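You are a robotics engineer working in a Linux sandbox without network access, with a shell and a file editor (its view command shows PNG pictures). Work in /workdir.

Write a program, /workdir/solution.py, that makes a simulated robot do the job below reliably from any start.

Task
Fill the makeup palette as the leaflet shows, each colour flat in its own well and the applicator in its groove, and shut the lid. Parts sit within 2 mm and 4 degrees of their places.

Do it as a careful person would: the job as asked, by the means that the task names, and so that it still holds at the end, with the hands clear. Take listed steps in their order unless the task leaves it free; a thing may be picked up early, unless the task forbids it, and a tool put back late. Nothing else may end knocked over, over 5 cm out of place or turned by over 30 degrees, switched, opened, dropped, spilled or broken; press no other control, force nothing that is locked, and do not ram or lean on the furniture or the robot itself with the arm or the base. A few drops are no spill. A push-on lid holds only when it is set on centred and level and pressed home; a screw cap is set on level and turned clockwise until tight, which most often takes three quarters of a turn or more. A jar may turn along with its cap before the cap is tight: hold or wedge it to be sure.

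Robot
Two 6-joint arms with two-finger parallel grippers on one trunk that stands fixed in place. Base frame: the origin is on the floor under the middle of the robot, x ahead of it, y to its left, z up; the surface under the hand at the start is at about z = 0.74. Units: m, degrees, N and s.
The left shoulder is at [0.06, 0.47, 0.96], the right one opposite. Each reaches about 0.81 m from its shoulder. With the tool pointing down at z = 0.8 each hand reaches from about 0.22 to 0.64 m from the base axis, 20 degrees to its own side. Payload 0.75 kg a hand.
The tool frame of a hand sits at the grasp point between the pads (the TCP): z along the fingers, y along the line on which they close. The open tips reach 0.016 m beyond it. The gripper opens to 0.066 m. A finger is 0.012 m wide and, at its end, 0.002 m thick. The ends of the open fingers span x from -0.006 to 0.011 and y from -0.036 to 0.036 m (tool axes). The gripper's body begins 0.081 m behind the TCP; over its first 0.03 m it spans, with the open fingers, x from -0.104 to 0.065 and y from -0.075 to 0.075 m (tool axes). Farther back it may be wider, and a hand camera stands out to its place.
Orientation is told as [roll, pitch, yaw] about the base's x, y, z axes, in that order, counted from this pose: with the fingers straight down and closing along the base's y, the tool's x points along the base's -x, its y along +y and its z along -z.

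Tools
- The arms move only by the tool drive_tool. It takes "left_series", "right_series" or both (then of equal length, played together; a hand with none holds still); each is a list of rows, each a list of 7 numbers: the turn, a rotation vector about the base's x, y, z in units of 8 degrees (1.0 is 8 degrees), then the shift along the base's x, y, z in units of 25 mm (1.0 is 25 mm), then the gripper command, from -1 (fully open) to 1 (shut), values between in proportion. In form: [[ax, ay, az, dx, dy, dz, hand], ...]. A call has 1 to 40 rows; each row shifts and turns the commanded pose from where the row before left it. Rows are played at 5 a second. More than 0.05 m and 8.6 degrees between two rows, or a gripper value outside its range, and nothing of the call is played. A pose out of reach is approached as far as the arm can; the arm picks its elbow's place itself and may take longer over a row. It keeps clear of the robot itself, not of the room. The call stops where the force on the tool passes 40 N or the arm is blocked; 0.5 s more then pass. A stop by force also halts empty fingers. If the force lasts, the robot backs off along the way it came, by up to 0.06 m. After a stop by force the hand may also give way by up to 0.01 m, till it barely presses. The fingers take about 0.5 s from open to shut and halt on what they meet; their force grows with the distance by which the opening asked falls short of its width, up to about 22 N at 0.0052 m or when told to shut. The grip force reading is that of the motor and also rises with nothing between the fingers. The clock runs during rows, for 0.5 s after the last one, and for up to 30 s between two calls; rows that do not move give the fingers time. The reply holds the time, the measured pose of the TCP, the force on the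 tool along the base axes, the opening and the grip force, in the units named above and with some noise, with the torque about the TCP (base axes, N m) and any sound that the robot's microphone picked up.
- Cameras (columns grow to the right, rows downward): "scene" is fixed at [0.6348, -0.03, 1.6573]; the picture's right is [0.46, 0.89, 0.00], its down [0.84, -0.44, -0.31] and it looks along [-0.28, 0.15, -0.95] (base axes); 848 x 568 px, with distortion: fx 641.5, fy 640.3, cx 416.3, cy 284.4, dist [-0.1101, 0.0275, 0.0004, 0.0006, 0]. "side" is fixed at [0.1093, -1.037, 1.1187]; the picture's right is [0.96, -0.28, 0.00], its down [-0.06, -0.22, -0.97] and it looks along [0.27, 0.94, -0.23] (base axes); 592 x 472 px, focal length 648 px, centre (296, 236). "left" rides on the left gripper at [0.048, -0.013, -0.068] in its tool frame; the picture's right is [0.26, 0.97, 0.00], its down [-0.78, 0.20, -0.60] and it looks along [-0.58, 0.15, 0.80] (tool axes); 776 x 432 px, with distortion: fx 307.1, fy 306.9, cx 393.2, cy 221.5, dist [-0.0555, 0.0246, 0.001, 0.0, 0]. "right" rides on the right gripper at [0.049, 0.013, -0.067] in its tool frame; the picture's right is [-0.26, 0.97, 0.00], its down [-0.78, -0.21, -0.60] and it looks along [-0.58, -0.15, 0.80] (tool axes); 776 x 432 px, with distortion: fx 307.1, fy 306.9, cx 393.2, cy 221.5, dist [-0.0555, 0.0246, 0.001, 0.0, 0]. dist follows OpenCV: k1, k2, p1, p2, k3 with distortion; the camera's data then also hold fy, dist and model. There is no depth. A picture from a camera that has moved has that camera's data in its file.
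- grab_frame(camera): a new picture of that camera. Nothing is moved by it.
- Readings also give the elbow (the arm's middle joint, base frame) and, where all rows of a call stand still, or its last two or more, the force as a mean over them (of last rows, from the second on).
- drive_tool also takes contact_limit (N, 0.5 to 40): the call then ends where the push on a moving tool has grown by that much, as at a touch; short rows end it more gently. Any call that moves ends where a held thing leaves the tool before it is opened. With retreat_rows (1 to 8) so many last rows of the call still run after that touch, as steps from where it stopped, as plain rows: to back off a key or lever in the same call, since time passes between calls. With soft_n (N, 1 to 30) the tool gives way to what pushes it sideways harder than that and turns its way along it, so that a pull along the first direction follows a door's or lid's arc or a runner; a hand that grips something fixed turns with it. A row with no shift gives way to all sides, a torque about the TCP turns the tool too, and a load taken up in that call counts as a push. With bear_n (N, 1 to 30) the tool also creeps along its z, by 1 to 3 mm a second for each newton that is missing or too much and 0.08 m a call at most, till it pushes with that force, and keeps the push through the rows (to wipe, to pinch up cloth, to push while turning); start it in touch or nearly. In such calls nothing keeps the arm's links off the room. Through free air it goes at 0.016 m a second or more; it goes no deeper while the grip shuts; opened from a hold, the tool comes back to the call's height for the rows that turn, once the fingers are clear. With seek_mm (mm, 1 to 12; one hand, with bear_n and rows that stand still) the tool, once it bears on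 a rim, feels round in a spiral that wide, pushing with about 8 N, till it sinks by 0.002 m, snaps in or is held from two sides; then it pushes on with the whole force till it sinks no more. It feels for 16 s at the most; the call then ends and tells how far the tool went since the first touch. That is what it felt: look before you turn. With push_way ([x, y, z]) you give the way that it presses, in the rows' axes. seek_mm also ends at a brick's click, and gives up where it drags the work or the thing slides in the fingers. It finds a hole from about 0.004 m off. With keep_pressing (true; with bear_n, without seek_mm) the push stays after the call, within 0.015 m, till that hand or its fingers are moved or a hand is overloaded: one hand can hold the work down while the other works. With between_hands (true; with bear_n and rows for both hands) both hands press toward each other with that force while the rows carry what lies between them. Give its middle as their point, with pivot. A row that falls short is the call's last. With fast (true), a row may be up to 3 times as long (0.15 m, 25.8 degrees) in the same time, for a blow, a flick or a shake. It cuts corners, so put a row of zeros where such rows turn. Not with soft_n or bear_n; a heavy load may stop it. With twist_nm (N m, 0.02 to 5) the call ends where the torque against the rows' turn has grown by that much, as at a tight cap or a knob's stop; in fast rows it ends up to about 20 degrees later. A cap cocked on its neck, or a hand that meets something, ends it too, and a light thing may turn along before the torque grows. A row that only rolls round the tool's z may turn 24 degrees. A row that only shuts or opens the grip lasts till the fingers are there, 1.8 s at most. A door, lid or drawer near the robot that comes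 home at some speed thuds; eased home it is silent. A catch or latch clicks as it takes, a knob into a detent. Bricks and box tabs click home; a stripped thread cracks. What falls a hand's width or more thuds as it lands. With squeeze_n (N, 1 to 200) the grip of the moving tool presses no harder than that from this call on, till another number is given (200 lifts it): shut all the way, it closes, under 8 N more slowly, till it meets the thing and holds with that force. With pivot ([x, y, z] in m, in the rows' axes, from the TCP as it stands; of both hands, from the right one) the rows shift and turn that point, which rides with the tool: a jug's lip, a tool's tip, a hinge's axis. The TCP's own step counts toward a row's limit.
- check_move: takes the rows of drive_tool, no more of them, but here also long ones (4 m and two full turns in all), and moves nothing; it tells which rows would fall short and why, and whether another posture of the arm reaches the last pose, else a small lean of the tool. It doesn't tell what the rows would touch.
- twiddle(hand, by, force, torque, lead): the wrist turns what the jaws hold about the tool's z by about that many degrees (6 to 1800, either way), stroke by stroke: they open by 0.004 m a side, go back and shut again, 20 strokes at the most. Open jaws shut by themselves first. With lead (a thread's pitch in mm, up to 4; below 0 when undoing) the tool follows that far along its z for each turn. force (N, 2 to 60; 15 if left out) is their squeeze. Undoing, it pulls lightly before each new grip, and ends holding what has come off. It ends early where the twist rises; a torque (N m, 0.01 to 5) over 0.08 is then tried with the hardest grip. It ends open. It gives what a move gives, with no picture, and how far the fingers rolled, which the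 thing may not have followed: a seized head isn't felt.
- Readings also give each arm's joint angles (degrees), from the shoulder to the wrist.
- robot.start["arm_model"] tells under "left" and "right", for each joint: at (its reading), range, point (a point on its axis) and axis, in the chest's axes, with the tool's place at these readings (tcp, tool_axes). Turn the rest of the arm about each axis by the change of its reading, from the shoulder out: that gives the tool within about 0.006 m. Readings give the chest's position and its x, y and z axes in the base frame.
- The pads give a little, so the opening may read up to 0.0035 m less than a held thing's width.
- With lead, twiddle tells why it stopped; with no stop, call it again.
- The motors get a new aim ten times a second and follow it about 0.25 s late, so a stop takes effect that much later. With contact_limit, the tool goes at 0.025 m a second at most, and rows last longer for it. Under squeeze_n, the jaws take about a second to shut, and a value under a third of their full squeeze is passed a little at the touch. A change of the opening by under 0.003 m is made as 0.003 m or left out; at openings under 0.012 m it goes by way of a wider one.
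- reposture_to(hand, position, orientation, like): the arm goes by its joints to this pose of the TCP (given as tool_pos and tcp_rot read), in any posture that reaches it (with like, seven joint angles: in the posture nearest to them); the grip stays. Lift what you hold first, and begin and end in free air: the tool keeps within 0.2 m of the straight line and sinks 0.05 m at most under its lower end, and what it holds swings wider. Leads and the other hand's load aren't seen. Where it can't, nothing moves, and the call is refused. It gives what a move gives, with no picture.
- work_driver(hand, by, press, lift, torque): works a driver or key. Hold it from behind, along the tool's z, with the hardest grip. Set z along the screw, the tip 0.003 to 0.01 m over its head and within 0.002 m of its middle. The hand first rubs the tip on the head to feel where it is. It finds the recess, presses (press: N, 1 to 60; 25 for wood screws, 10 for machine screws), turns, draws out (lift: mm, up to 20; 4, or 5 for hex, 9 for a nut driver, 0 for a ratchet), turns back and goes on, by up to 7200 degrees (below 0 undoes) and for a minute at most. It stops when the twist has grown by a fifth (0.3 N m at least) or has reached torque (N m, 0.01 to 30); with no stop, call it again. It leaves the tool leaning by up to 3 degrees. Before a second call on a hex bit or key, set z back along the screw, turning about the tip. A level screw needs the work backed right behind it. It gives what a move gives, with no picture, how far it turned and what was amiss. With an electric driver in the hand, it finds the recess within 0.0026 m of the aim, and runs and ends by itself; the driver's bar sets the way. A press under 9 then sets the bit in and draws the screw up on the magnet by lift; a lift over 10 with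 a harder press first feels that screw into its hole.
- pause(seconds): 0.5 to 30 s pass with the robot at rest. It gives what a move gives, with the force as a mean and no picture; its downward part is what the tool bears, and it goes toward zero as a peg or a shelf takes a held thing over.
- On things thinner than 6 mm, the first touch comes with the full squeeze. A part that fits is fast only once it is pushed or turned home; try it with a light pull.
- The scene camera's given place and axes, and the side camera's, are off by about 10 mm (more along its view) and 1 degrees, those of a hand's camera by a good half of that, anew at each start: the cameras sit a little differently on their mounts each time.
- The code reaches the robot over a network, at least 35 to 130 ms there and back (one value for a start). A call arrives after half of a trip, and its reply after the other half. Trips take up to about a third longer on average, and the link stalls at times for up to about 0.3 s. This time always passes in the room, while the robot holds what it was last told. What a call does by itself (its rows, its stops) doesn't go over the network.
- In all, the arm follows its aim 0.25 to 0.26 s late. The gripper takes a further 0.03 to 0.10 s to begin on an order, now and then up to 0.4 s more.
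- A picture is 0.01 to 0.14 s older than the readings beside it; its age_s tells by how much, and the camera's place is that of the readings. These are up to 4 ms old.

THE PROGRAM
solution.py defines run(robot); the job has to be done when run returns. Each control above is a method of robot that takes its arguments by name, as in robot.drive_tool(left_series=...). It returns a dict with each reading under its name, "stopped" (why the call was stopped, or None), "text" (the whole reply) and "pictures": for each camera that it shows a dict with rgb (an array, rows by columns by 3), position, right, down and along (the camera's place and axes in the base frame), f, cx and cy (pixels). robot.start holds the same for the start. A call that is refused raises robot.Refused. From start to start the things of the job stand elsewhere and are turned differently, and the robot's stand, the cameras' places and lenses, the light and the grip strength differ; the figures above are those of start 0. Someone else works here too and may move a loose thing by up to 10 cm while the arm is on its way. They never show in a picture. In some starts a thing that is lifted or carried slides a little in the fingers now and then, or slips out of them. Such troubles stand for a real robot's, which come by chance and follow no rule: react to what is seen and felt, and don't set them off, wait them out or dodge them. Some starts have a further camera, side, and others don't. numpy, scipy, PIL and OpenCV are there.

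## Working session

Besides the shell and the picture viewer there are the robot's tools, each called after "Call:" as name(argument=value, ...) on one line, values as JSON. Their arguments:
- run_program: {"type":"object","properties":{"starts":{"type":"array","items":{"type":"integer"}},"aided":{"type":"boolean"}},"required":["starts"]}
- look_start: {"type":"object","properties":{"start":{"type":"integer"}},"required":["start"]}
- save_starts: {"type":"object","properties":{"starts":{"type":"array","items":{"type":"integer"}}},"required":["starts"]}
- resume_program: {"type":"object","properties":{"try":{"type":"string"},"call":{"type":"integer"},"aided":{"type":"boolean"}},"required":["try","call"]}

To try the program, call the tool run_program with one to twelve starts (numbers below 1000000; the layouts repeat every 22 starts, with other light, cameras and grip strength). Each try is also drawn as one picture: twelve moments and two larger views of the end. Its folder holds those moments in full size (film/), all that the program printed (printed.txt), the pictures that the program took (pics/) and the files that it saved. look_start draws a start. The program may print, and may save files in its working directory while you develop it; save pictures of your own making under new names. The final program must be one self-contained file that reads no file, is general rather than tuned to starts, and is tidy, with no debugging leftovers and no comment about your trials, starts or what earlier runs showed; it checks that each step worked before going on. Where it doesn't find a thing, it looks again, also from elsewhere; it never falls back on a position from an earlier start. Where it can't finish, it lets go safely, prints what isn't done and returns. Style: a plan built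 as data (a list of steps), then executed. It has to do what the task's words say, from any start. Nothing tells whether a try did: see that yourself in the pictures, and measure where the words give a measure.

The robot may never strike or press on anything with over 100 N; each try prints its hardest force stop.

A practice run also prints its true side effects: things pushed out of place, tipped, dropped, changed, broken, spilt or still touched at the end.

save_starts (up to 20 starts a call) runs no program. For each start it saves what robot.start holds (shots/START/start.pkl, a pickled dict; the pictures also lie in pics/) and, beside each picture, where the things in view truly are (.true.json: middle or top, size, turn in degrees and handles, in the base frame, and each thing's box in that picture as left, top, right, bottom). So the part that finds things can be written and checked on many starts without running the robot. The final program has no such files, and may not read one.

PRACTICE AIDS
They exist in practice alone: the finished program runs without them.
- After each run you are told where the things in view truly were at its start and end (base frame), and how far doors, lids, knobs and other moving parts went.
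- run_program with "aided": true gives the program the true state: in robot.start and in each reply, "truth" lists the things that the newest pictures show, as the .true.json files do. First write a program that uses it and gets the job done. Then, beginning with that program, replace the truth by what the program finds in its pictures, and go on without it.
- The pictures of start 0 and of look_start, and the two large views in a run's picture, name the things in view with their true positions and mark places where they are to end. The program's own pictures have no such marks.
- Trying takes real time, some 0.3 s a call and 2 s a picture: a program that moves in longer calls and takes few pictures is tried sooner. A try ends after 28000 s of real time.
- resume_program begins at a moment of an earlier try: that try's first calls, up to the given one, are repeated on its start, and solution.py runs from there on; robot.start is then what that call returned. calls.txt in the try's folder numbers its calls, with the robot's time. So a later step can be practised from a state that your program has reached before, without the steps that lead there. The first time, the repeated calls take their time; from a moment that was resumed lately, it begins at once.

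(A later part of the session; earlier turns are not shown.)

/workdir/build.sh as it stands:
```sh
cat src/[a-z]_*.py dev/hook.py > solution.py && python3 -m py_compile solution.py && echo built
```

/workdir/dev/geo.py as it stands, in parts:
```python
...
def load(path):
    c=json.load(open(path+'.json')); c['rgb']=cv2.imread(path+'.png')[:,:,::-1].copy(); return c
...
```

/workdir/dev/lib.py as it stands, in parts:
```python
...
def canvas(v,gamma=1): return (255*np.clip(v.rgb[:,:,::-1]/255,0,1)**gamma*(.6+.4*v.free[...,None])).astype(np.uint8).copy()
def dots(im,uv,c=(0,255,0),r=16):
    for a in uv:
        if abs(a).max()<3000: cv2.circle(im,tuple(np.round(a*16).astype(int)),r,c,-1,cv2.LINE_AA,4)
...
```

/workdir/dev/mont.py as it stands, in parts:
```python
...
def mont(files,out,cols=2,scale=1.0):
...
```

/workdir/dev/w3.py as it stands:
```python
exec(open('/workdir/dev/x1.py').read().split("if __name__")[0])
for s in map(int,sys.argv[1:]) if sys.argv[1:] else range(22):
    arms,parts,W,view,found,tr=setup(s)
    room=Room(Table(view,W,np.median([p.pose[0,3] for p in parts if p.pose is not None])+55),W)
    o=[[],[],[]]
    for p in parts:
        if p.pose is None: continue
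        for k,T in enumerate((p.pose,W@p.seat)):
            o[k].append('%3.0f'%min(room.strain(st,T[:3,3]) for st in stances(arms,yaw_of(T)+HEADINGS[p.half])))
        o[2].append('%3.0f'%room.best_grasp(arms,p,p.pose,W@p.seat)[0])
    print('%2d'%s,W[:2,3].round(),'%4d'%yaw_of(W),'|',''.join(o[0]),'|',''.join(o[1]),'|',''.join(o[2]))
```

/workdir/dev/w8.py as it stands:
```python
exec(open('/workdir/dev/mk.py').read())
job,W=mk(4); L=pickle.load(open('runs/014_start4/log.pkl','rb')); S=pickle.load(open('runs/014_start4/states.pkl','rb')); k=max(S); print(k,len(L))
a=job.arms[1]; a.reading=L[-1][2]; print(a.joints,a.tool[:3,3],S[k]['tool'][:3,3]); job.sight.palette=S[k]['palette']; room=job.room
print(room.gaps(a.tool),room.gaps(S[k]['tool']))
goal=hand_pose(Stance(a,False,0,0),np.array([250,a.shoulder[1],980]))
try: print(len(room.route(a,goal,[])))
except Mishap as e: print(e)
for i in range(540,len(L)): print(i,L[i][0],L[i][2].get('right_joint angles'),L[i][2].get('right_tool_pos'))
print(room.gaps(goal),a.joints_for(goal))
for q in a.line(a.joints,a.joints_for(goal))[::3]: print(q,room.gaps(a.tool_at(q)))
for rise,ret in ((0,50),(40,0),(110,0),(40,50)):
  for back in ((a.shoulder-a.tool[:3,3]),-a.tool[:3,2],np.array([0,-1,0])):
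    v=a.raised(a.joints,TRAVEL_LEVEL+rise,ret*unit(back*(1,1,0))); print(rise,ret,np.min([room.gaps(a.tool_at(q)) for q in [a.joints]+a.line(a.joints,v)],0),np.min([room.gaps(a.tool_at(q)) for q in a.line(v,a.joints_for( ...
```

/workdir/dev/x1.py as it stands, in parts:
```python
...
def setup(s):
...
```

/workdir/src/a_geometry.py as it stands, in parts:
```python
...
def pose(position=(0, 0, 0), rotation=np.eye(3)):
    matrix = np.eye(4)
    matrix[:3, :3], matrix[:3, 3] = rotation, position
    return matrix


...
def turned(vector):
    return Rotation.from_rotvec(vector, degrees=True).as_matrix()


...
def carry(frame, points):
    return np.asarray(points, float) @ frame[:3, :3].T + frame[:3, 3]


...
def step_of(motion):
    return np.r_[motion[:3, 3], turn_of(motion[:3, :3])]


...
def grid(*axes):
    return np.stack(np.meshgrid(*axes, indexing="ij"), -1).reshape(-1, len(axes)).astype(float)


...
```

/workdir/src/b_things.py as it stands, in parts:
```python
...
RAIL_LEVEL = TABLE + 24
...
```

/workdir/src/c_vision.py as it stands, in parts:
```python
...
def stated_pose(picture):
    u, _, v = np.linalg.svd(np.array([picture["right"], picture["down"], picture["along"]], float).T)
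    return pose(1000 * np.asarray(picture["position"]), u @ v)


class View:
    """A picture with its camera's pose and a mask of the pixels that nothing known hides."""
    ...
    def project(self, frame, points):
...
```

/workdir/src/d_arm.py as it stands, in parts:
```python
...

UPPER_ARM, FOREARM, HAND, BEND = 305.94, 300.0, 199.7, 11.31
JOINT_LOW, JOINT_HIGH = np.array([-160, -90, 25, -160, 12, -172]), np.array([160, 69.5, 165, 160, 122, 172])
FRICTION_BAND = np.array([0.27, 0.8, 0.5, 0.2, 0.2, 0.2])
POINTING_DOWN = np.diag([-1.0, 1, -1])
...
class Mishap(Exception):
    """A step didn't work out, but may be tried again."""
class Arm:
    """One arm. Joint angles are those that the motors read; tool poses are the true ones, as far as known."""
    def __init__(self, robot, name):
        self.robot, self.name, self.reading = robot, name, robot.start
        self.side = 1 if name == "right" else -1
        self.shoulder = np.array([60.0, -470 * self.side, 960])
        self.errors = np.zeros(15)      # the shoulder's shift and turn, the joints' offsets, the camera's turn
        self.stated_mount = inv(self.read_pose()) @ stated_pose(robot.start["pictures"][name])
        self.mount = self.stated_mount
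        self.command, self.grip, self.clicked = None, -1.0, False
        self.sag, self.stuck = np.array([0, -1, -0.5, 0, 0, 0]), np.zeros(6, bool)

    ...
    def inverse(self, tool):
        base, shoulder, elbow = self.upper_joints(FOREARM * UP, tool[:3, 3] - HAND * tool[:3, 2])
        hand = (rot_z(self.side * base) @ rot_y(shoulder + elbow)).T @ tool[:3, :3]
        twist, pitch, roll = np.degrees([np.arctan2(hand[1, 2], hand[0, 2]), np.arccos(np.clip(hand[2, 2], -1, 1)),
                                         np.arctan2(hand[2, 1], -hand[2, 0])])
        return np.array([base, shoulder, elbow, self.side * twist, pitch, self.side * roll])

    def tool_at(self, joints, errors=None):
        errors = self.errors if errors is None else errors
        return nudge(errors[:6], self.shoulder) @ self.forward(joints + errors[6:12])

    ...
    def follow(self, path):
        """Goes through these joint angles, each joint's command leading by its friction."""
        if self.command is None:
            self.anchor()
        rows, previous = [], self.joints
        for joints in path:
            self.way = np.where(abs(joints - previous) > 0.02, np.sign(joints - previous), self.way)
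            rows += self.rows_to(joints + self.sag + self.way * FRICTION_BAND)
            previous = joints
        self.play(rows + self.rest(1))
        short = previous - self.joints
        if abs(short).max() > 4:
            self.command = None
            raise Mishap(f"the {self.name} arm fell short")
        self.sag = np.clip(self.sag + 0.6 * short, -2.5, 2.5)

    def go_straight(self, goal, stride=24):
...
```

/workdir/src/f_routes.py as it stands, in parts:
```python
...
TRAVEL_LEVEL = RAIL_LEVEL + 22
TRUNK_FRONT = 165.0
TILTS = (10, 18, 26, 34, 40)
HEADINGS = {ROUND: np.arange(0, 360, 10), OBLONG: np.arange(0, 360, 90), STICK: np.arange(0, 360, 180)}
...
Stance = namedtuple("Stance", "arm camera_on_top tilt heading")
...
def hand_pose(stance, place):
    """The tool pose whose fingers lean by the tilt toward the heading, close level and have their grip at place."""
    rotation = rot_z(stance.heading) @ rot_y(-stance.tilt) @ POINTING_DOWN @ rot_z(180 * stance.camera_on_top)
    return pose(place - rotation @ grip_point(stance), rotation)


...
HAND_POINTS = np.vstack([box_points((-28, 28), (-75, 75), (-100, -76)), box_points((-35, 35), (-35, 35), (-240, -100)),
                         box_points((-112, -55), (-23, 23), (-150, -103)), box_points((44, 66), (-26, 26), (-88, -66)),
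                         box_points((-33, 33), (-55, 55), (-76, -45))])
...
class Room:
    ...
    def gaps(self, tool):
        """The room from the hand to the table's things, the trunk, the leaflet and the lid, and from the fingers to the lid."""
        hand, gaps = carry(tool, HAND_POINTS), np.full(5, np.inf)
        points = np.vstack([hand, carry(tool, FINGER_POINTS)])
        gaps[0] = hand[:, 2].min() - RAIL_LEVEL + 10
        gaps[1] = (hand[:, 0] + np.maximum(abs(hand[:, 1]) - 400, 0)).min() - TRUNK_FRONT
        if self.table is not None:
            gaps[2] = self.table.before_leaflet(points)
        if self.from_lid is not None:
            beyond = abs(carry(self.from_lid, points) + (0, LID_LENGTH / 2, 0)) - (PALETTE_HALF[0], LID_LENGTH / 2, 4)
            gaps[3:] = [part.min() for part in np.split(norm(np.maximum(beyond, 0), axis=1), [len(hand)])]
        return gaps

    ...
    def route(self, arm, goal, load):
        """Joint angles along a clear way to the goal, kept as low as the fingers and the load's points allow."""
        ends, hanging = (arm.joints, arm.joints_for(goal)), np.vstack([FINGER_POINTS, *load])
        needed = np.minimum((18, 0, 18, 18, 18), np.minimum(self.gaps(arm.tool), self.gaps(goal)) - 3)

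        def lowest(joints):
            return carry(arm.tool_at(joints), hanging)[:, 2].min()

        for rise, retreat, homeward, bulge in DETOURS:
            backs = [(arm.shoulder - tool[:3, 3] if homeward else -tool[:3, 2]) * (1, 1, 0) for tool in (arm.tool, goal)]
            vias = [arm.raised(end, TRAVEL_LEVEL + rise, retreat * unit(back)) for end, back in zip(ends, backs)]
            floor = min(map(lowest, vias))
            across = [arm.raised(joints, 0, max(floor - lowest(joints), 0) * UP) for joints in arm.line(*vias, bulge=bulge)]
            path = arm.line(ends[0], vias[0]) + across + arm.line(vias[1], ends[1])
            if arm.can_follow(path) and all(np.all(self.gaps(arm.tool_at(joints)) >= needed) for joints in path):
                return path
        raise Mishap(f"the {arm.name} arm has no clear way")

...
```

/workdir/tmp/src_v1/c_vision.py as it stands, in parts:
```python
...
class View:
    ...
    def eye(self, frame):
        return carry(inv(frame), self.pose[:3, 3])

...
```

```bash
cd /workdir; grep -n -B12 -A10 check_move runs/013_start0/solution.py | tail -45 | cut -c1-220; grep -i -h "check\|probe\|reach" runs/013_start0/debug.txt | head -40 | cut -c1-260
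```

```text
1083-
1084-def lidnow(): 
1085-    t=ROBOT.truth; return t['palette lid'].get('now'), t['makeup palette']['centre'], t['makeup palette']['yaw']
1086-def run(robot):
1087-    job=Job(robot); job.survey()
1088-    arm=job.arms[1]; job.calibrate(arm)
1089-    # body map
1090-    for tilt,heading in ((34,0),(34,40),(18,0),(34,-30)):
1091-      for y in (80,0,-80,-160,-260):
1092-        st=Stance(arm,True,tilt,heading); first=arm.forward(arm.joints_for(hand_pose(st,np.array([440,y,765.]))))
1093-        turn=turn_of(first[:3,:3]@arm.command[:3,:3].T); shift=first[:3,3]-arm.command[:3,3]
1094-        rows=[[*(turn/8),*(shift/25),-1]]+[[0,0,0,-.4,0,0,-1]]*22
1095:        try: t=robot.check_move(right_series=rows)['text']
1096-        except robot.Refused as e: t=str(e)
1097-        dbg('MAP',tilt,heading,y,t[:330].replace('\n',' | '))
1098-    P=job.sight.palette; job.room.back=np.inf
1099-    def spot(angle,u,r,off): return carry(lid_frame(P,angle),(u,-r,off))
1100-    best=None
1101-    for top,tilt,heading,u in product((True,False),(10,18,26,34,40),range(0,360,15),(-60,-30,0,30,60)):
1102-        st=Stance(arm,top,tilt,heading); z=hand_pose(st,UP)[:3,2]; n=lid_frame(P,113)[:3,2]
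1103-        c=(n@z/.35)**2+(u/100)**2+3*(u<30)
1104-        job.room.lid=None
1105-        for ang in (118,90,60,30,0): c+=job.room.strain(st,spot(ang,u,128,8),[0])/3
[17] TEXT ['right hand would fall short: row 1, 2, 3, 4, 5, 6, 7, 8, 9, 10, 11, 12, 13, 14, 15, 16, 17, 18, 19, 20, 21, 22, 23 (row 1: joint 6 at its end (1 is at the shoulder); short by 0.052 m and 54.0 degrees; no clear posture reaches the last pose from her
[17] MAP 34 0 80 right hand would fall short: row 1, 2, 3, 4, 5, 6, 7, 8, 9, 10, 11, 12, 13, 14, 15, 16, 17, 18, 19, 20, 21, 22, 23 (row 1: joint 6 at its end (1 is at the shoulder); short by 0.052 m and 54.0 degrees; no clear posture reaches the last pose fro
[18] TEXT ['right hand would fall short: row 1, 2, 3, 4, 5, 6, 7, 8, 9, 10, 11, 12, 13, 14, 15, 16, 17, 18, 19, 20, 21, 22, 23 (row 1: joint 6 at its end (1 is at the shoulder); short by 0.019 m and 50.0 degrees; no clear posture reaches the last pose from her
[18] MAP 34 0 0 right hand would fall short: row 1, 2, 3, 4, 5, 6, 7, 8, 9, 10, 11, 12, 13, 14, 15, 16, 17, 18, 19, 20, 21, 22, 23 (row 1: joint 6 at its end (1 is at the shoulder); short by 0.019 m and 50.0 degrees; no clear posture reaches the last pose from
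[19] TEXT ['right hand would fall short: row 1, 2, 3, 4, 5, 6, 7, 8, 9, 10, 11, 12, 13, 14, 15, 16, 17, 18, 19, 20, 21, 22, 23 (row 1: joint 6 at its end (1 is at the shoulder); short by 0.016 m and 46.0 degrees; no clear posture reaches the last pose from her
[19] MAP 34 0 -80 right hand would fall short: row 1, 2, 3, 4, 5, 6, 7, 8, 9, 10, 11, 12, 13, 14, 15, 16, 17, 18, 19, 20, 21, 22, 23 (row 1: joint 6 at its end (1 is at the shoulder); short by 0.016 m and 46.0 degrees; no clear posture reaches the last pose fr
[20] TEXT ['right hand would fall short: row 1, 2, 3, 4, 5, 6, 7, 8, 9, 10, 11, 12, 13, 14, 15, 16, 17, 18, 19, 20, 21, 22, 23 (row 1: joint 6 at its end (1 is at the shoulder); short by 0.043 m and 41.0 degrees; no clear posture reaches the last pose from her
[20] MAP 34 0 -160 right hand would fall short: row 1, 2, 3, 4, 5, 6, 7, 8, 9, 10, 11, 12, 13, 14, 15, 16, 17, 18, 19, 20, 21, 22, 23 (row 1: joint 6 at its end (1 is at the shoulder); short by 0.043 m and 41.0 degrees; no clear posture reaches the last pose f
[21] TEXT ['right hand would fall short: row 1, 2, 3, 4, 5, 6, 7, 8, 9, 10, 11, 12, 13, 14, 15, 16, 17, 18, 19, 20, 21, 22, 23 (row 1: joint 4 at its end (1 is at the shoulder); short by 0.063 m and 34.0 degrees; no clear posture reaches the last pose from her
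[21] MAP 34 0 -260 right hand would fall short: row 1, 2, 3, 4, 5, 6, 7, 8, 9, 10, 11, 12, 13, 14, 15, 16, 17, 18, 19, 20, 21, 22, 23 (row 1: joint 4 at its end (1 is at the shoulder); short by 0.063 m and 34.0 degrees; no clear posture reaches the last pose f
[22] TEXT ['right hand would fall short: row 1, 2, 3, 4, 5, 6, 7, 8, 9, 10, 11, 12, 13, 14, 15, 16, 17, 18, 19, 20, 21, 22, 23 (row 1: joint 6 at its end (1 is at the shoulder); short by 0.023 m and 16.0 degrees; no clear posture reaches the last pose from her
[22] MAP 34 40 80 right hand would fall short: row 1, 2, 3, 4, 5, 6, 7, 8, 9, 10, 11, 12, 13, 14, 15, 16, 17, 18, 19, 20, 21, 22, 23 (row 1: joint 6 at its end (1 is at the shoulder); short by 0.023 m and 16.0 degrees; no clear posture reaches the last pose fr
[23] TEXT ['right hand would fall short: row 1, 2, 3, 4, 5, 6, 7, 8, 9, 10, 11, 12, 13, 14, 15, 16, 17, 18, 19, 20, 21, 22, 23 (row 1: joint 6 at its end (1 is at the shoulder); short by 0.006 m and 11.0 degrees; no clear posture reaches the last pose from her
[23] MAP 34 40 0 right hand would fall short: row 1, 2, 3, 4, 5, 6, 7, 8, 9, 10, 11, 12, 13, 14, 15, 16, 17, 18, 19, 20, 21, 22, 23 (row 1: joint 6 at its end (1 is at the shoulder); short by 0.006 m and 11.0 degrees; no clear posture reaches the last pose fro
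[24] TEXT ['right hand would fall short: row 1, 2, 3, 4, 5, 6, 7, 8, 9, 10, 11, 12, 14, 15, 16, 17, 18, 19, 20, 21, 22, 23 (row 1: joint 6 at its end (1 is at the shoulder); short by 0.002 m and 5.0 degrees; no clear posture reaches the last pose from here)']
[24] MAP 34 40 -80 right hand would fall short: row 1, 2, 3, 4, 5, 6, 7, 8, 9, 10, 11, 12, 14, 15, 16, 17, 18, 19, 20, 21, 22, 23 (row 1: joint 6 at its end (1 is at the shoulder); short by 0.002 m and 5.0 degrees; no clear posture reaches the last pose from h
[25] TEXT ["right hand would fall short: row 14, 15, 16, 17, 18, 19, 20, 21, 22, 23 (row 14: the arm would meet the robot's body; short by 0.005 m and 0.0 degrees; no clear posture reaches the last pose from here)"]
[25] MAP 34 40 -160 right hand would fall short: row 14, 15, 16, 17, 18, 19, 20, 21, 22, 23 (row 14: the arm would meet the robot's body; short by 0.005 m and 0.0 degrees; no clear posture reaches the last pose from here)
[26] TEXT ['right hand would fall short: row 14, 15, 16, 17, 18, 19, 20, 21, 22, 23 (row 14: joint 4 at its end (1 is at the shoulder); short by 0.011 m and 1.0 degrees; no clear posture reaches the last pose from here)']
[26] MAP 34 40 -260 right hand would fall short: row 14, 15, 16, 17, 18, 19, 20, 21, 22, 23 (row 14: joint 4 at its end (1 is at the shoulder); short by 0.011 m and 1.0 degrees; no clear posture reaches the last pose from here)
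[27] TEXT ['right hand would fall short: row 1, 2, 3, 4, 5, 6, 7, 8, 9, 10, 11, 12, 13, 14, 15, 16, 17, 18, 19, 20, 21, 22, 23 (row 1: joint 6 at its end (1 is at the shoulder); short by 0.04 m and 52.0 degrees; no clear posture reaches the last pose from here
[27] MAP 18 0 80 right hand would fall short: row 1, 2, 3, 4, 5, 6, 7, 8, 9, 10, 11, 12, 13, 14, 15, 16, 17, 18, 19, 20, 21, 22, 23 (row 1: joint 6 at its end (1 is at the shoulder); short by 0.04 m and 52.0 degrees; no clear posture reaches the last pose from
[28] TEXT ['right hand would fall short: row 1, 2, 3, 4, 5, 6, 7, 8, 9, 10, 11, 12, 13, 14, 15, 16, 17, 18, 19, 20, 21, 22, 23 (row 1: joint 6 at its end (1 is at the shoulder); short by 0.017 m and 49.0 degrees; no clear posture reaches the last pose from her
[28] MAP 18 0 0 right hand would fall short: row 1, 2, 3, 4, 5, 6, 7, 8, 9, 10, 11, 12, 13, 14, 15, 16, 17, 18, 19, 20, 21, 22, 23 (row 1: joint 6 at its end (1 is at the shoulder); short by 0.017 m and 49.0 degrees; no clear posture reaches the last pose from
[29] TEXT ['right hand would fall short: row 1, 2, 3, 4, 5, 6, 7, 8, 9, 10, 11, 12, 13, 14, 15, 16, 17, 18, 19, 20, 21, 22, 23 (row 1: joint 6 at its end (1 is at the shoulder); short by 0.017 m and 43.0 degrees; no clear posture reaches the last pose from her
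[29] MAP 18 0 -80 right hand would fall short: row 1, 2, 3, 4, 5, 6, 7, 8, 9, 10, 11, 12, 13, 14, 15, 16, 17, 18, 19, 20, 21, 22, 23 (row 1: joint 6 at its end (1 is at the shoulder); short by 0.017 m and 43.0 degrees; no clear posture reaches the last pose fr
[30] TEXT ['right hand would fall short: row 1, 2, 3, 4, 5, 6, 7, 8, 9, 10, 11, 12, 13, 14, 15, 16, 17, 18, 19, 20, 21, 22, 23 (row 1: joint 6 at its end (1 is at the shoulder); short by 0.041 m and 39.0 degrees; no clear posture reaches the last pose from her
[30] MAP 18 0 -160 right hand would fall short: row 1, 2, 3, 4, 5, 6, 7, 8, 9, 10, 11, 12, 13, 14, 15, 16, 17, 18, 19, 20, 21, 22, 23 (row 1: joint 6 at its end (1 is at the shoulder); short by 0.041 m and 39.0 degrees; no clear posture reaches the last pose f
[31] TEXT ['right hand would fall short: row 1, 2, 3, 4, 5, 6, 7, 8, 9, 10, 11, 12, 13, 14, 15, 16, 17, 18, 19, 20, 21, 22, 23 (row 1: joint 6 at its end (1 is at the shoulder); short by 0.057 m and 30.0 degrees; no clear posture reaches the last pose from her
[31] MAP 18 0 -260 right hand would fall short: row 1, 2, 3, 4, 5, 6, 7, 8, 9, 10, 11, 12, 13, 14, 15, 16, 17, 18, 19, 20, 21, 22, 23 (row 1: joint 6 at its end (1 is at the shoulder); short by 0.057 m and 30.0 degrees; no clear posture reaches the last pose f
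[32] TEXT ['right hand would fall short: row 1, 2, 3, 4, 5, 6, 7, 8, 9, 10, 11, 12, 13, 14, 15, 16, 17, 18, 19, 20, 21, 22, 23 (row 1: joint 6 at its end (1 is at the shoulder); short by 0.036 m and 83.0 degrees; no clear posture reaches the last pose from her
[32] MAP 34 -30 80 right hand would fall short: row 1, 2, 3, 4, 5, 6, 7, 8, 9, 10, 11, 12, 13, 14, 15, 16, 17, 18, 19, 20, 21, 22, 23 (row 1: joint 6 at its end (1 is at the shoulder); short by 0.036 m and 83.0 degrees; no clear posture reaches the last pose f
[33] TEXT ['right hand would fall short: row 1, 2, 3, 4, 5, 6, 7, 8, 9, 10, 11, 12, 13, 14, 15, 16, 17, 18, 19, 20, 21, 22, 23 (row 1: joint 6 at its end (1 is at the shoulder); short by 0.025 m and 80.0 degrees; no clear posture reaches the last pose from her
[33] MAP 34 -30 0 right hand would fall short: row 1, 2, 3, 4, 5, 6, 7, 8, 9, 10, 11, 12, 13, 14, 15, 16, 17, 18, 19, 20, 21, 22, 23 (row 1: joint 6 at its end (1 is at the shoulder); short by 0.025 m and 80.0 degrees; no clear posture reaches the last pose fr
[34] TEXT ['right hand would fall short: row 1, 2, 3, 4, 5, 6, 7, 8, 9, 10, 11, 12, 13, 14, 15, 16, 17, 18, 19, 20, 21, 22, 23 (row 1: joint 6 at its end (1 is at the shoulder); short by 0.022 m and 76.0 degrees; no clear posture reaches the last pose from her
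[34] MAP 34 -30 -80 right hand would fall short: row 1, 2, 3, 4, 5, 6, 7, 8, 9, 10, 11, 12, 13, 14, 15, 16, 17, 18, 19, 20, 21, 22, 23 (row 1: joint 6 at its end (1 is at the shoulder); short by 0.022 m and 76.0 degrees; no clear posture reaches the last pose 
[35] TEXT ['right hand would fall short: row 1, 2, 3, 4, 5, 6, 7, 8, 9, 10, 11, 12, 13, 14, 15, 16, 17, 18, 19, 20, 21, 22, 23 (row 1: joint 6 at its end (1 is at the shoulder); short by 0.059 m and 73.0 degrees; no clear posture reaches the last pose from her
[35] MAP 34 -30 -160 right hand would fall short: row 1, 2, 3, 4, 5, 6, 7, 8, 9, 10, 11, 12, 13, 14, 15, 16, 17, 18, 19, 20, 21, 22, 23 (row 1: joint 6 at its end (1 is at the shoulder); short by 0.059 m and 73.0 degrees; no clear posture reaches the last pose
[36] TEXT ["right hand would fall short: row 13, 14, 15, 16, 17, 18, 19, 20, 21, 22, 23 (row 13: the arm would meet the robot's body; short by 0.012 m and 0.0 degrees; no clear posture reaches the last pose from here)"]
[36] MAP 34 -30 -260 right hand would fall short: row 13, 14, 15, 16, 17, 18, 19, 20, 21, 22, 23 (row 13: the arm would meet the robot's body; short by 0.012 m and 0.0 degrees; no clear posture reaches the last pose from here)
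```

```bash
cd /workdir; cat > dev/z1.py <<'E'
exec(open('/workdir/dev/x1.py').read().split("if __name__")[0])
arms,parts,W,view,found,tr=setup(0); S=arms[0].robot.start
side=View(S['pictures']['side'],stated_pose(S['pictures']['side'])); a=canvas(side,.7); b=canvas(view,.7)
for x,z,c in ((200,820,(0,0,255)),(200,800,(0,255,0)),(180,820,(255,0,0)),(220,780,(0,255,255)),(190,840,(255,0,255))):
    P=grid([x],np.arange(-600,601,25),[z]); dots(a,side.project(np.eye(4),P),c,24); dots(b,view.project(np.eye(4),P),c,24)
mont([a,b],'tmp/m.png',2)
for t,h,y,x in ((34,40,-160,312),(34,-30,-260,325)):
    P=carry(hand_pose(Stance(arms[1],True,t,h),np.array([x,y,765.])),HAND_POINTS)
    for z in (820,840,860,880,900,1000): print(z,P[P[:,2]<z][:,0].min().round(),end=' | ')
    print()
E
python3 dev/z1.py
```

```text
820 169.0 | 840 156.0 | 860 156.0 | 880 156.0 | 900 156.0 | 1000 156.0 | 
820 168.0 | 840 153.0 | 860 153.0 | 880 153.0 | 900 153.0 | 1000 153.0 | 
```

View /workdir/tmp/m.png

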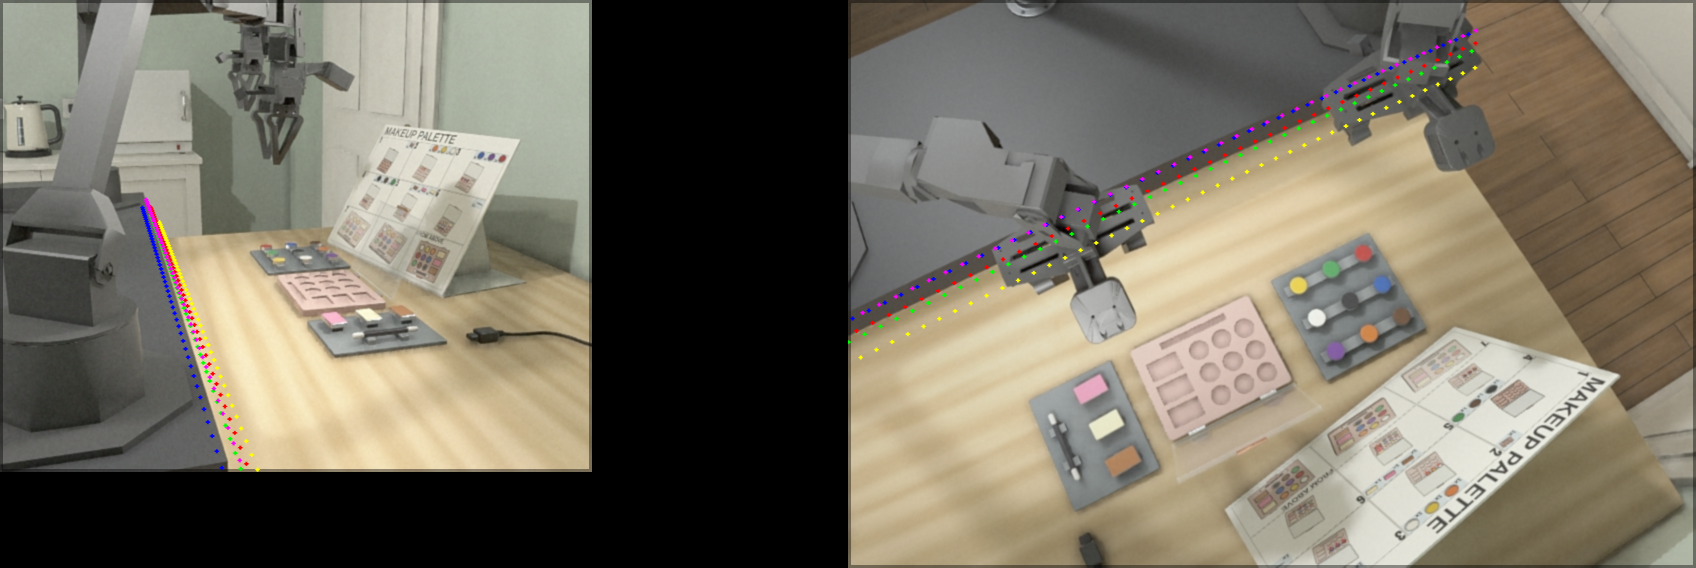

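```bash
cd /workdir; python3 - <<'E'
p='src/f_routes.py'; s=open(p).read()
s=s.replace("TRUNK_FRONT = 165.0\n","DECK_FRONT, DECK_TOP, SHOULDER_RADIUS = 170.0, 835.0, 100.0\n")
s=s.replace('''        gaps[0] = hand[:, 2].min() - RAIL_LEVEL + 10
        gaps[1] = (hand[:, 0] + np.maximum(abs(hand[:, 1]) - 400, 0)).min() - TRUNK_FRONT
''','''        x, y, z = hand.T
        gaps[0] = z.min() - RAIL_LEVEL + 10
        gaps[1] = min(np.maximum(x - DECK_FRONT, z - DECK_TOP).min(),
                      np.hypot(x - SHOULDER[0], abs(y) - SHOULDER[1]).min() - SHOULDER_RADIUS)
''')
s=s.replace("np.minimum((18, 0, 18, 18, 18),","np.minimum((18, 10, 18, 18, 18),")
open(p,'w').write(s)
p='src/d_arm.py'; s=open(p).read()
s=s.replace("UPPER_ARM, FOREARM, HAND, BEND = 305.94, 300.0, 199.7, 11.31\n","SHOULDER = np.array([60.0, 470.0, 960.0])\nUPPER_ARM, FOREARM, HAND, BEND = 305.94, 300.0, 199.7, 11.31\n")
s=s.replace("np.array([60.0, -470 * self.side, 960])","SHOULDER * (1, -self.side, 1)")
open(p,'w').write(s)
E
python3 dev/w8.py | sed -n 2,4p; python3 dev/w4.py 4 10 | sed 's/ -.*|//' | cut -c1-230; python3 - <<'E'
import pickle
L=pickle.load(open('/workdir/runs/014_start15/log.pkl','rb'))
for i in range(827,832): print(i,L[i][0],L[i][2].get('left_joint angles'),L[i][2].get('left_tool_pos'),len(L[i][1].get('left_series',[])),str(L[i][2].get('text'))[:200])
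E
```

```text
[  34.68   15.95  141.94 -123.     21.18  -28.78] [ 390.1 -315.2  796.3] [ 394.48 -315.94  782.16]
[  54.47   38.69 1606.56   10.03   28.45] [  36.35   41.33 1597.36    9.07   34.35]
42
4 r0 r0 r1 r0 r0 r0 r0 l0 r0 (r3 310,-140) r0 r50 r110 r2 HOOK right (True, 20, 105) 0 n=0.05 20
10 r0 l0 l0 l0 l0 l0 l0 l0 l0 (r110 310,40) l0 r49 r121 r41 HOOK right (True, 20, 90) 0 n=0.05 32
827 grab_frame None None 0 None
828 grab_frame None None 0 None
829 drive_tool [28.8, 34.0, 0.0, 99.3, 38.7, 18.6, 118.0] [0.5132, 0.175, 0.8038] 40 None
830 drive_tool [28.8, 34.0, 0.0, 99.3, 38.7, 18.6, 118.0] [0.5133, 0.1748, 0.8039] 2 None
831 reposture_to [28.1, 34.0, 0.0, 99.3, 38.8, 19.1, 117.1] [0.5157, 0.1808, 0.8033] 0 None
```

```bash
cd /workdir; cat > dev/z2.py <<'E'
exec(open('/workdir/dev/lib.py').read())
run,call,h=sys.argv[1],int(sys.argv[2]),sys.argv[3]
L=pickle.load(open(f'/workdir/runs/{run}/log.pkl','rb'))
class Rb: start=L[0][2]
a=Arm(Rb,h); C=None
for i,(n,k,d) in enumerate(L[:call+1]):
    if n=='reposture_to' and k['hand']==h: C=pose(np.array(k['position'])*1000,Rotation.from_euler('xyz',k['orientation'],degrees=True).as_matrix()@POINTING_DOWN)
    for j,r in enumerate(k.get(h+'_series',[])):
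        C=pose(C[:3,3]+25*np.array(r[3:6]),turned(8*np.array(r[:3]))@C[:3,:3])
        if i>=call-1 and j%3==0: print(i,j,a.inverse(C),C[:3,3])
    if i>=call-1: print('read',d.get(h+'_joint angles'),d.get(h+'_tool_pos'),d.get(h+'_ft_force'))
E
python3 dev/z2.py 014_start15 830 left
```

```text
829 0 [ -0.26 -32.   132.38   2.84  76.6   -4.55] [257.61 461.27 992.96]
829 3 [  0.66 -31.01 132.56   3.73  74.88  -1.71] [263.17 455.09 989.08]
829 6 [  2.51 -28.75 132.85   5.67  71.12   4.22] [275.15 441.87 980.71]
829 9 [  4.98 -25.07 133.03   8.6   65.45  12.6 ] [292.91 422.43 968.2 ]
829 12 [  7.79 -19.88 131.8   12.52  58.24  22.63] [320.88 397.15 957.52]
829 15 [ 10.75 -13.29 130.78  17.51  50.19  33.5 ] [347.54 368.44 938.49]
829 18 [ 13.76  -5.66 128.64  23.58  42.21  44.56] [376.41 337.24 917.47]
829 21 [ 16.76   2.42 125.24  30.43  35.16  55.45] [405.86 304.99 895.62]
829 24 [ 19.66  10.32 120.71  37.14  29.51  66.3 ] [434.32 273.17 874.24]
829 27 [ 22.33  17.5  115.43  42.43  25.28  77.45] [460.34 243.33 854.67]
829 30 [ 24.62  23.61 109.98  45.32  22.26  88.88] [482.67 217.08 838.07]
829 33 [ 26.41  28.39 105.06  45.43  20.24  99.69] [500.15 196.42 825.01]
829 36 [ 27.61  31.63 101.39  44.59  19.05 108.17] [512.02 181.91 816.53]
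829 39 [ 28.17  33.15  99.58  43.81  18.56 112.5 ] [517.54 175.09 812.63]
read [28.8, 34.0, 0.0, 99.3, 38.7, 18.6, 118.0] [0.5132, 0.175, 0.8038] [-9.5, 5.9, 3.5]
830 0 [ 28.2   33.25  99.46  43.75  18.53 112.8 ] [517.91 174.63 812.36]
read [28.8, 34.0, 0.0, 99.3, 38.7, 18.6, 118.0] [0.5133, 0.1748, 0.8039] [-7.8, 4.9, 3.4]
```

```bash
cd /workdir; python3 - <<'E'
p='src/d_arm.py'; s=open(p).read()
s=s.replace("np.array([-160, -90, 25, -160, 12, -172])","np.array([-160, -90, 25, -160, 16, -172])")
s=s.replace('''        short = previous - self.joints
        if abs(short).max() > 4:
            self.command = None
            raise Mishap(f"the {self.name} arm fell short")
        self.sag = np.clip(self.sag + 0.6 * short, -2.5, 2.5)
''','''        short = step_of(inv(self.tool) @ self.tool_at(previous))
        if norm(short[:3]) > 25 or norm(short[3:]) > 6:
            self.command = None
            raise Mishap(f"the {self.name} arm fell short")
        bent = np.sin(np.radians(previous[4])) ** 2       # in a straight wrist, twist and roll stand in for each other
        self.sag = np.clip(self.sag + 0.6 * (previous - self.joints) * (1, 1, 1, bent, 1, bent), -2.5, 2.5)
''')
open(p,'w').write(s)
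E
python3 dev/w3.py 2>&1 | cut -d'|' -f1,4; sh build.sh
```

```text
 0 [456.  -7.]  -91 |   1  1  1  0  0  0  0  0  0  1  0  0  1
 1 [510. -95.]  -82 |   3  1inf  1  1inf  0  1  3  1  0  0  1
 2 [454.   9.]  -97 |   1  1  1  0  0  0  0  0  0  1  0  0  2
 3 [505. -55.]  -95 |   2  2inf  1  1  2  0  0  1  1  0  0  2
 4 [ 478. -125.] -171 |   3  2  4  1  1  3  1  3  1inf  3  1  2
 5 [485. -51.]  -95 |   1  2  4  0  0  1  0  0  1  1  0  1  2
 6 [463. -99.]  -97 |   1  1inf  1  1  2  0  0  1  2  0  0  1
 7 [501. -92.]  -97 |   2  1inf  1  2  6  0  1  2  1  0  0  2
 8 [503.  41.]  -97 |   1  1  1  0  0  0  0  0  0  2  0  0  4
 9 [490. -46.]  -87 |   1  2  4  0  0  1  0  0  1  1  0  0  1
10 [453. -34.]  175 |   7  3  1  2  1  1  1  0  0inf  3  3  3
11 [509.  -5.]  -96 |   1  2  2  0  0  1  0  0  0  1  0  0  2
12 [461.  33.]  -89 |   1  1  1  0  0  0  0  0  0  1  0  0  1
13 [490. -38.]  -96 |   1  2  3  0  0  1  0  0  0  1  0  0  2
14 [511.  -9.]  -94 |   1  2  3  0  0  1  0  0  0  1  0  0  2
15 [538.   7.]   79 | infinfinfinfinf 21inf 27  2infinfinfinf
16 [ 447. -112.]  -93 |   1  1inf  1  1  3  0  1  1  2  0  0  0
17 [ 437. -100.] -104 |   1  1  5  1  0  2  0  0  1  2  0  1  1
18 [ 444. -162.]  -88 |   1  1  5  1  2inf  1  2  1  2  0  0  0
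19 [497.  45.]  -85 |   1  1  1  0  0  0  0  0  0  2  1  1  5
20 [ 486. -111.]  -91 |   2  1inf  1  2inf  0  1  2  1  0  0  1
21 [441. -38.]  -94 |   1  1  2  0  0  1  0  0  0  1  0  0  1
built
```

Call:
run_program(starts=[0,1,4,15], aided=true)

```text
start 0: the program ran to its end; ended at 2901 s after 1638 calls; force stops 0; side effects: none; picture: runs/015_start0/film.png
truly, at the start (base frame, m): makeup palette middle [0.458, -0.007, 0.748], turned -91.0 degrees; white eyeshadow pan middle [0.465, 0.16, 0.76], turned -90.0 degrees; yellow eyeshadow pan middle [0.41, 0.16, 0.76], turned -90.0 degrees; orange eyeshadow pan middle [0.52, 0.215, 0.76], turned -90.0 degrees; red eyeshadow pan middle [0.41, 0.27, 0.76], turned -90.0 degrees; purple eyeshadow pan middle [0.52, 0.16, 0.76], turned -90.0 degrees; blue eyeshadow pan middle [0.465, 0.27, 0.76], turned -90.0 degrees; green eyeshadow pan middle [0.41, 0.215, 0.76], turned -90.0 degrees; brown eyeshadow pan middle [0.52, 0.27, 0.76], turned -90.0 degrees; black eyeshadow pan middle [0.465, 0.215, 0.76], turned -90.0 degrees; highlighter pan middle [0.465, -0.17, 0.76], turned -87.0 degrees; blusher pan middle [0.41, -0.17, 0.76], turned -87.0 degrees; bronzer pan middle [0.52, -0.17, 0.76], turned -87.0 degrees; applicator middle [0.465, -0.235, 0.76], turned 0.0 degrees; palette lid middle [0.563, -0.008, 0.82], turned to 112.8 degrees (shut 0.0, open 115.0); blusher board middle [0.465, -0.195, 0.748], turned -90.0 degrees
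truly, at the end (base frame, m): makeup palette middle [0.463, -0.004, 0.748], turned -88.0 degrees; white eyeshadow pan middle [0.502, 0.066, 0.753], turned -108.0 degrees; yellow eyeshadow pan middle [0.503, 0.03, 0.753], turned -118.0 degrees; orange eyeshadow pan middle [0.505, -0.007, 0.753], turned -128.0 degrees; red eyeshadow pan middle [0.466, 0.064, 0.753], turned -126.0 degrees; purple eyeshadow pan middle [0.468, 0.028, 0.753], turned -108.0 degrees; blue eyeshadow pan middle [0.468, -0.007, 0.753], turned -141.0 degrees; green eyeshadow pan middle [0.431, 0.063, 0.753], turned -111.0 degrees; brown eyeshadow pan middle [0.432, 0.028, 0.753], turned -128.0 degrees; black eyeshadow pan middle [0.433, -0.008, 0.753], turned -119.0 degrees; highlighter pan middle [0.507, -0.061, 0.753], turned -88.0 degrees; blusher pan middle [0.47, -0.061, 0.753], turned -88.0 degrees; bronzer pan middle [0.434, -0.062, 0.753], turned -88.0 degrees; applicator middle [0.404, -0.005, 0.753], turned -88.0 degrees; blue towel middle [0.326, -0.736, 0.745], its own corners [[0.32, -0.791, 0.748], [0.191, -0.905, 0.743], [0.433, -0.907, 0.743], [0.479, -0.609, 0.743]], 72% lying open; eyeshadow board middle [0.465, 0.215, 0.748], turned -90.0 degrees
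truly, parts that move: palette lid turns from 0 (shut) to 115 (open) degrees: 112.8 at the start, 112.8 to 115 on the way, 115 at the end
put the highlighter in its place: the highlighter doesn't go into its well
put the highlighter in its place: the highlighter doesn't go into its well
put the highlighter in its place: the highlighter doesn't go into its well
put the blusher in its place: the blusher doesn't go into its well
put the bronzer in its place: the bronzer doesn't go into its well
put the bronzer in its place: the bronzer doesn't go into its well
put the bronzer in its place: the bronzer doesn't go into its well
put the applicator in its place: the applicator doesn't lie flat in its well
put the applicator in its place: the applicator is nowhere to be seen
put the applicator in its place: the applicator is nowhere to be seen
put the applicator in its place: the applicator is nowhere to be seen
put the applicator in its place: the applicator is nowhere to be seen
put the applicator in its place: the applicator is nowhere to be seen
check that every part lies in its place: the applicator is nowhere to be seen
check that every part lies in its place: the applicator is nowhere to be seen
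check that every part lies in its place: the applicator is nowhere to be seen
check that every part lies in its place: the applicator is nowhere to be seen
check that every part lies in its place: the applicator is nowhere to be seen
check that every part lies in its place: the applicator is nowhere to be seen
Not done: put the applicator in its place; check that every part lies in its place; shut the lid
calls 1639 cpu 188.2

start 1: the program ran to its end; ended at 2793 s after 1415 calls; force stops 0; side effects: none; picture: runs/015_start1/film.png
truly, at the start (base frame, m): makeup palette middle [0.512, -0.095, 0.748], turned -82.0 degrees; white eyeshadow pan middle [0.54, 0.063, 0.76], turned -92.0 degrees; yellow eyeshadow pan middle [0.485, 0.065, 0.76], turned -92.0 degrees; orange eyeshadow pan middle [0.597, 0.116, 0.76], turned -92.0 degrees; red eyeshadow pan middle [0.489, 0.175, 0.76], turned -92.0 degrees; purple eyeshadow pan middle [0.595, 0.061, 0.76], turned -92.0 degrees; blue eyeshadow pan middle [0.544, 0.173, 0.76], turned -92.0 degrees; green eyeshadow pan middle [0.487, 0.12, 0.76], turned -92.0 degrees; brown eyeshadow pan middle [0.599, 0.171, 0.76], turned -92.0 degrees; black eyeshadow pan middle [0.542, 0.118, 0.76], turned -92.0 degrees; highlighter pan middle [0.525, -0.27, 0.76], turned -85.0 degrees; blusher pan middle [0.47, -0.272, 0.76], turned -85.0 degrees; bronzer pan middle [0.58, -0.267, 0.76], turned -85.0 degrees; applicator middle [0.527, -0.334, 0.76], turned 2.0 degrees; eyeshadow board middle [0.542, 0.118, 0.748], turned -92.0 degrees; blusher board middle [0.526, -0.294, 0.748], turned -88.0 degrees
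truly, at the end (base frame, m): makeup palette middle [0.511, -0.094, 0.748], turned -81.0 degrees; white eyeshadow pan middle [0.543, -0.02, 0.753], turned -111.0 degrees; yellow eyeshadow pan middle [0.548, -0.056, 0.753], turned -109.0 degrees; orange eyeshadow pan middle [0.553, -0.091, 0.753], turned -132.0 degrees; red eyeshadow pan middle [0.506, -0.026, 0.753], turned -95.0 degrees; purple eyeshadow pan middle [0.512, -0.062, 0.753], turned -91.0 degrees; blue eyeshadow pan middle [0.517, -0.098, 0.753], turned -140.0 degrees; green eyeshadow pan middle [0.471, -0.032, 0.753], turned -113.0 degrees; brown eyeshadow pan middle [0.477, -0.067, 0.753], turned -123.0 degrees; black eyeshadow pan middle [0.482, -0.103, 0.753], turned -133.0 degrees; highlighter pan middle [0.562, -0.145, 0.753], turned -81.0 degrees; blusher pan middle [0.526, -0.15, 0.753], turned -81.0 degrees; bronzer pan middle [0.49, -0.156, 0.753], turned -81.0 degrees; applicator middle [0.453, -0.103, 0.753], turned -81.0 degrees; blusher board middle [0.526, -0.295, 0.748], turned -88.0 degrees
truly, parts that move: palette lid turns from 0 (shut) to 115 (open) degrees: 112.8 at the start, 112.8 to 115 on the way, 115 at the end
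put the yellow in its place: the yellow doesn't lie flat in its well
put the purple in its place: the purple doesn't go into its well
put the applicator in its place: the applicator doesn't lie flat in its well
put the applicator in its place: the applicator is nowhere to be seen
put the applicator in its place: the applicator is nowhere to be seen
put the applicator in its place: the applicator is nowhere to be seen
put the applicator in its place: the applicator is nowhere to be seen
put the applicator in its place: the applicator is nowhere to be seen
check that every part lies in its place: the applicator doesn't lie flat in its well
check that every part lies in its place: the applicator doesn't lie flat in its well
check that every part lies in its place: the applicator doesn't lie flat in its well
check that every part lies in its place: the applicator is nowhere to be seen
check that every part lies in its place: the applicator is nowhere to be seen
check that every part lies in its place: the applicator is nowhere to be seen
Not done: put the applicator in its place; check that every part lies in its place; shut the lid
calls 1416 cpu 236.7

start 4: the program ran to its end; ended at 1615 s after 927 calls; force stops 0; side effects: none; picture: runs/015_start4/film.png
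truly, at the start (base frame, m): makeup palette middle [0.478, -0.127, 0.748], turned -171.0 degrees; white eyeshadow pan middle [0.465, 0.01, 0.76], turned -90.0 degrees; yellow eyeshadow pan middle [0.41, 0.01, 0.76], turned -90.0 degrees; orange eyeshadow pan middle [0.52, 0.065, 0.76], turned -90.0 degrees; red eyeshadow pan middle [0.41, 0.12, 0.76], turned -90.0 degrees; purple eyeshadow pan middle [0.52, 0.01, 0.76], turned -90.0 degrees; blue eyeshadow pan middle [0.465, 0.12, 0.76], turned -90.0 degrees; green eyeshadow pan middle [0.41, 0.065, 0.76], turned -90.0 degrees; brown eyeshadow pan middle [0.52, 0.12, 0.76], turned -90.0 degrees; black eyeshadow pan middle [0.465, 0.065, 0.76], turned -90.0 degrees; highlighter pan middle [0.464, -0.307, 0.76], turned -85.0 degrees; blusher pan middle [0.409, -0.31, 0.76], turned -85.0 degrees; bronzer pan middle [0.519, -0.305, 0.76], turned -85.0 degrees; applicator middle [0.467, -0.372, 0.76], turned 2.0 degrees; palette lid middle [0.494, -0.232, 0.82], turned to 113.5 degrees (shut 0.0, open 115.0); eyeshadow board middle [0.465, 0.065, 0.748], turned -90.0 degrees
truly, at the end (base frame, m): makeup palette middle [0.48, -0.125, 0.748], turned -172.0 degrees; white eyeshadow pan middle [0.552, -0.157, 0.753], turned -149.0 degrees; yellow eyeshadow pan middle [0.517, -0.162, 0.753], turned -152.0 degrees; orange eyeshadow pan middle [0.482, -0.167, 0.753], turned 167.0 degrees; red eyeshadow pan middle [0.548, -0.121, 0.753], turned -133.0 degrees; purple eyeshadow pan middle [0.512, -0.126, 0.753], turned -112.0 degrees; blue eyeshadow pan middle [0.477, -0.132, 0.753], turned -136.0 degrees; green eyeshadow pan middle [0.543, -0.086, 0.753], turned -112.0 degrees; brown eyeshadow pan middle [0.507,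 -0.091, 0.753], turned -72.0 degrees; black eyeshadow pan middle [0.472, -0.095, 0.753], turned -65.0 degrees; highlighter pan middle [0.429, -0.175, 0.753], turned 8.0 degrees; blusher pan middle [0.423, -0.139, 0.753], turned 8.0 degrees; bronzer pan middle [0.418, -0.103, 0.753], turned 8.0 degrees; applicator middle [0.471, -0.067, 0.753], turned -172.0 degrees; blusher board middle [0.465, -0.332, 0.748], turned -88.0 degrees; heater plug middle [0.604, -0.41, 0.748], turned 90.0 degrees
truly, parts that move: palette lid turns from 0 (shut) to 115 (open) degrees: 113.5 at the start, -0 to 115 on the way, -0 at the end
put the orange in its place: the fingers don't get round the orange
put the black in its place: the black doesn't lie flat in its well
put the black in its place: the black is not where it was
put the applicator in its place: the applicator doesn't lie flat in its well
The palette is filled and shut.
calls 928 cpu 96.4

start 15: the program ran to its end; ended at 2761 s after 1440 calls; force stops 1, the hardest at 40 N; side effects: none; picture: runs/015_start15/film.png
truly, at the start (base frame, m): makeup palette middle [0.536, 0.007, 0.748], turned 79.0 degrees; white eyeshadow pan middle [0.515, 0.16, 0.76], turned -90.0 degrees; yellow eyeshadow pan middle [0.46, 0.16, 0.76], turned -90.0 degrees; orange eyeshadow pan middle [0.57, 0.215, 0.76], turned -90.0 degrees; red eyeshadow pan middle [0.46, 0.27, 0.76], turned -90.0 degrees; purple eyeshadow pan middle [0.57, 0.16, 0.76], turned -90.0 degrees; blue eyeshadow pan middle [0.515, 0.27, 0.76], turned -90.0 degrees; green eyeshadow pan middle [0.46, 0.215, 0.76], turned -90.0 degrees; brown eyeshadow pan middle [0.57, 0.27, 0.76], turned -90.0 degrees; black eyeshadow pan middle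 [0.515, 0.215, 0.76], turned -90.0 degrees; highlighter pan middle [0.525, -0.164, 0.76], turned -85.0 degrees; blusher pan middle [0.47, -0.166, 0.76], turned -85.0 degrees; bronzer pan middle [0.58, -0.162, 0.76], turned -85.0 degrees; applicator middle [0.527, -0.229, 0.76], turned 2.0 degrees; palette lid middle [0.432, 0.027, 0.82], turned to 113.5 degrees (shut 0.0, open 115.0); eyeshadow board middle [0.515, 0.215, 0.748], turned -90.0 degrees
truly, at the end (base frame, m): makeup palette middle [0.505, 0.022, 0.748], turned 87.0 degrees; white eyeshadow pan middle [0.46, -0.044, 0.753], turned -61.0 degrees; yellow eyeshadow pan middle [0.461, -0.008, 0.753], turned -83.0 degrees; orange eyeshadow pan middle [0.464, 0.028, 0.753], turned -113.0 degrees; red eyeshadow pan middle [0.496, -0.046, 0.753], turned -63.0 degrees; purple eyeshadow pan middle [0.497, -0.009, 0.753], turned -93.0 degrees; blue eyeshadow pan middle [0.5, 0.026, 0.753], turned -78.0 degrees; green eyeshadow pan middle [0.532, -0.047, 0.753], turned -39.0 degrees; brown eyeshadow pan middle [0.534, -0.011, 0.753], turned -103.0 degrees; black eyeshadow pan middle [0.536, 0.025, 0.753], turned -82.0 degrees; highlighter pan middle [0.465, 0.082, 0.753], turned 87.0 degrees; blusher pan middle [0.502, 0.08, 0.753], turned -92.0 degrees; bronzer pan middle [0.538, 0.079, 0.753], turned -93.0 degrees; applicator middle [0.527, -0.229, 0.76], turned 2.0 degrees; blue towel middle [0.376, -0.736, 0.745], its own corners [[0.371, -0.791, 0.748], [0.241, -0.905, 0.743], [0.483, -0.907, 0.743], [0.529, -0.609, 0.743]], 72% lying open; eyeshadow board middle [0.515, 0.215, 0.748], turned -90.0 degrees
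truly, parts that move: palette lid turns from 0 (shut) to 115 (open) degrees: 113.5 at the start, 113.5 to 115 on the way, 115 at the end
bring the palette within reach: the palette didn't come along
put the white in its place: the white is not where it was
put the white in its place: the white is not where it was
put the red in its place: the red doesn't go into its well
put the red in its place: the red doesn't go into its well
put the red in its place: the left arm was stopped: stopped in row 3 (left hand): the force on the tool passed its limit at 40 N (the readings are from after the stop); the commanded pose is now the measured one
put the green in its place: the green doesn't go into its well
put the green in its place: the green doesn't lie flat in its well
put the blusher in its place: the right arm has no clear way
put the blusher in its place: the right arm has no clear way
put the bronzer in its place: the bronzer doesn't go into its well
put the applicator in its place: there is no better place for the palette
put the applicator in its place: there is no better place for the palette
put the applicator in its place: there is no better place for the palette
put the applicator in its place: there is no better place for the palette
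put the applicator in its place: there is no better place for the palette
put the applicator in its place: there is no better place for the palette
check that every part lies in its place: there is no better place for the palette
check that every part lies in its place: there is no better place for the palette
check that every part lies in its place: there is no better place for the palette
check that every part lies in its place: there is no better place for the palette
check that every part lies in its place: there is no better place for the palette
check that every part lies in its place: there is no better place for the palette
Not done: put the applicator in its place; check that every part lies in its place; shut the lid
calls 1441 cpu 286.2
```

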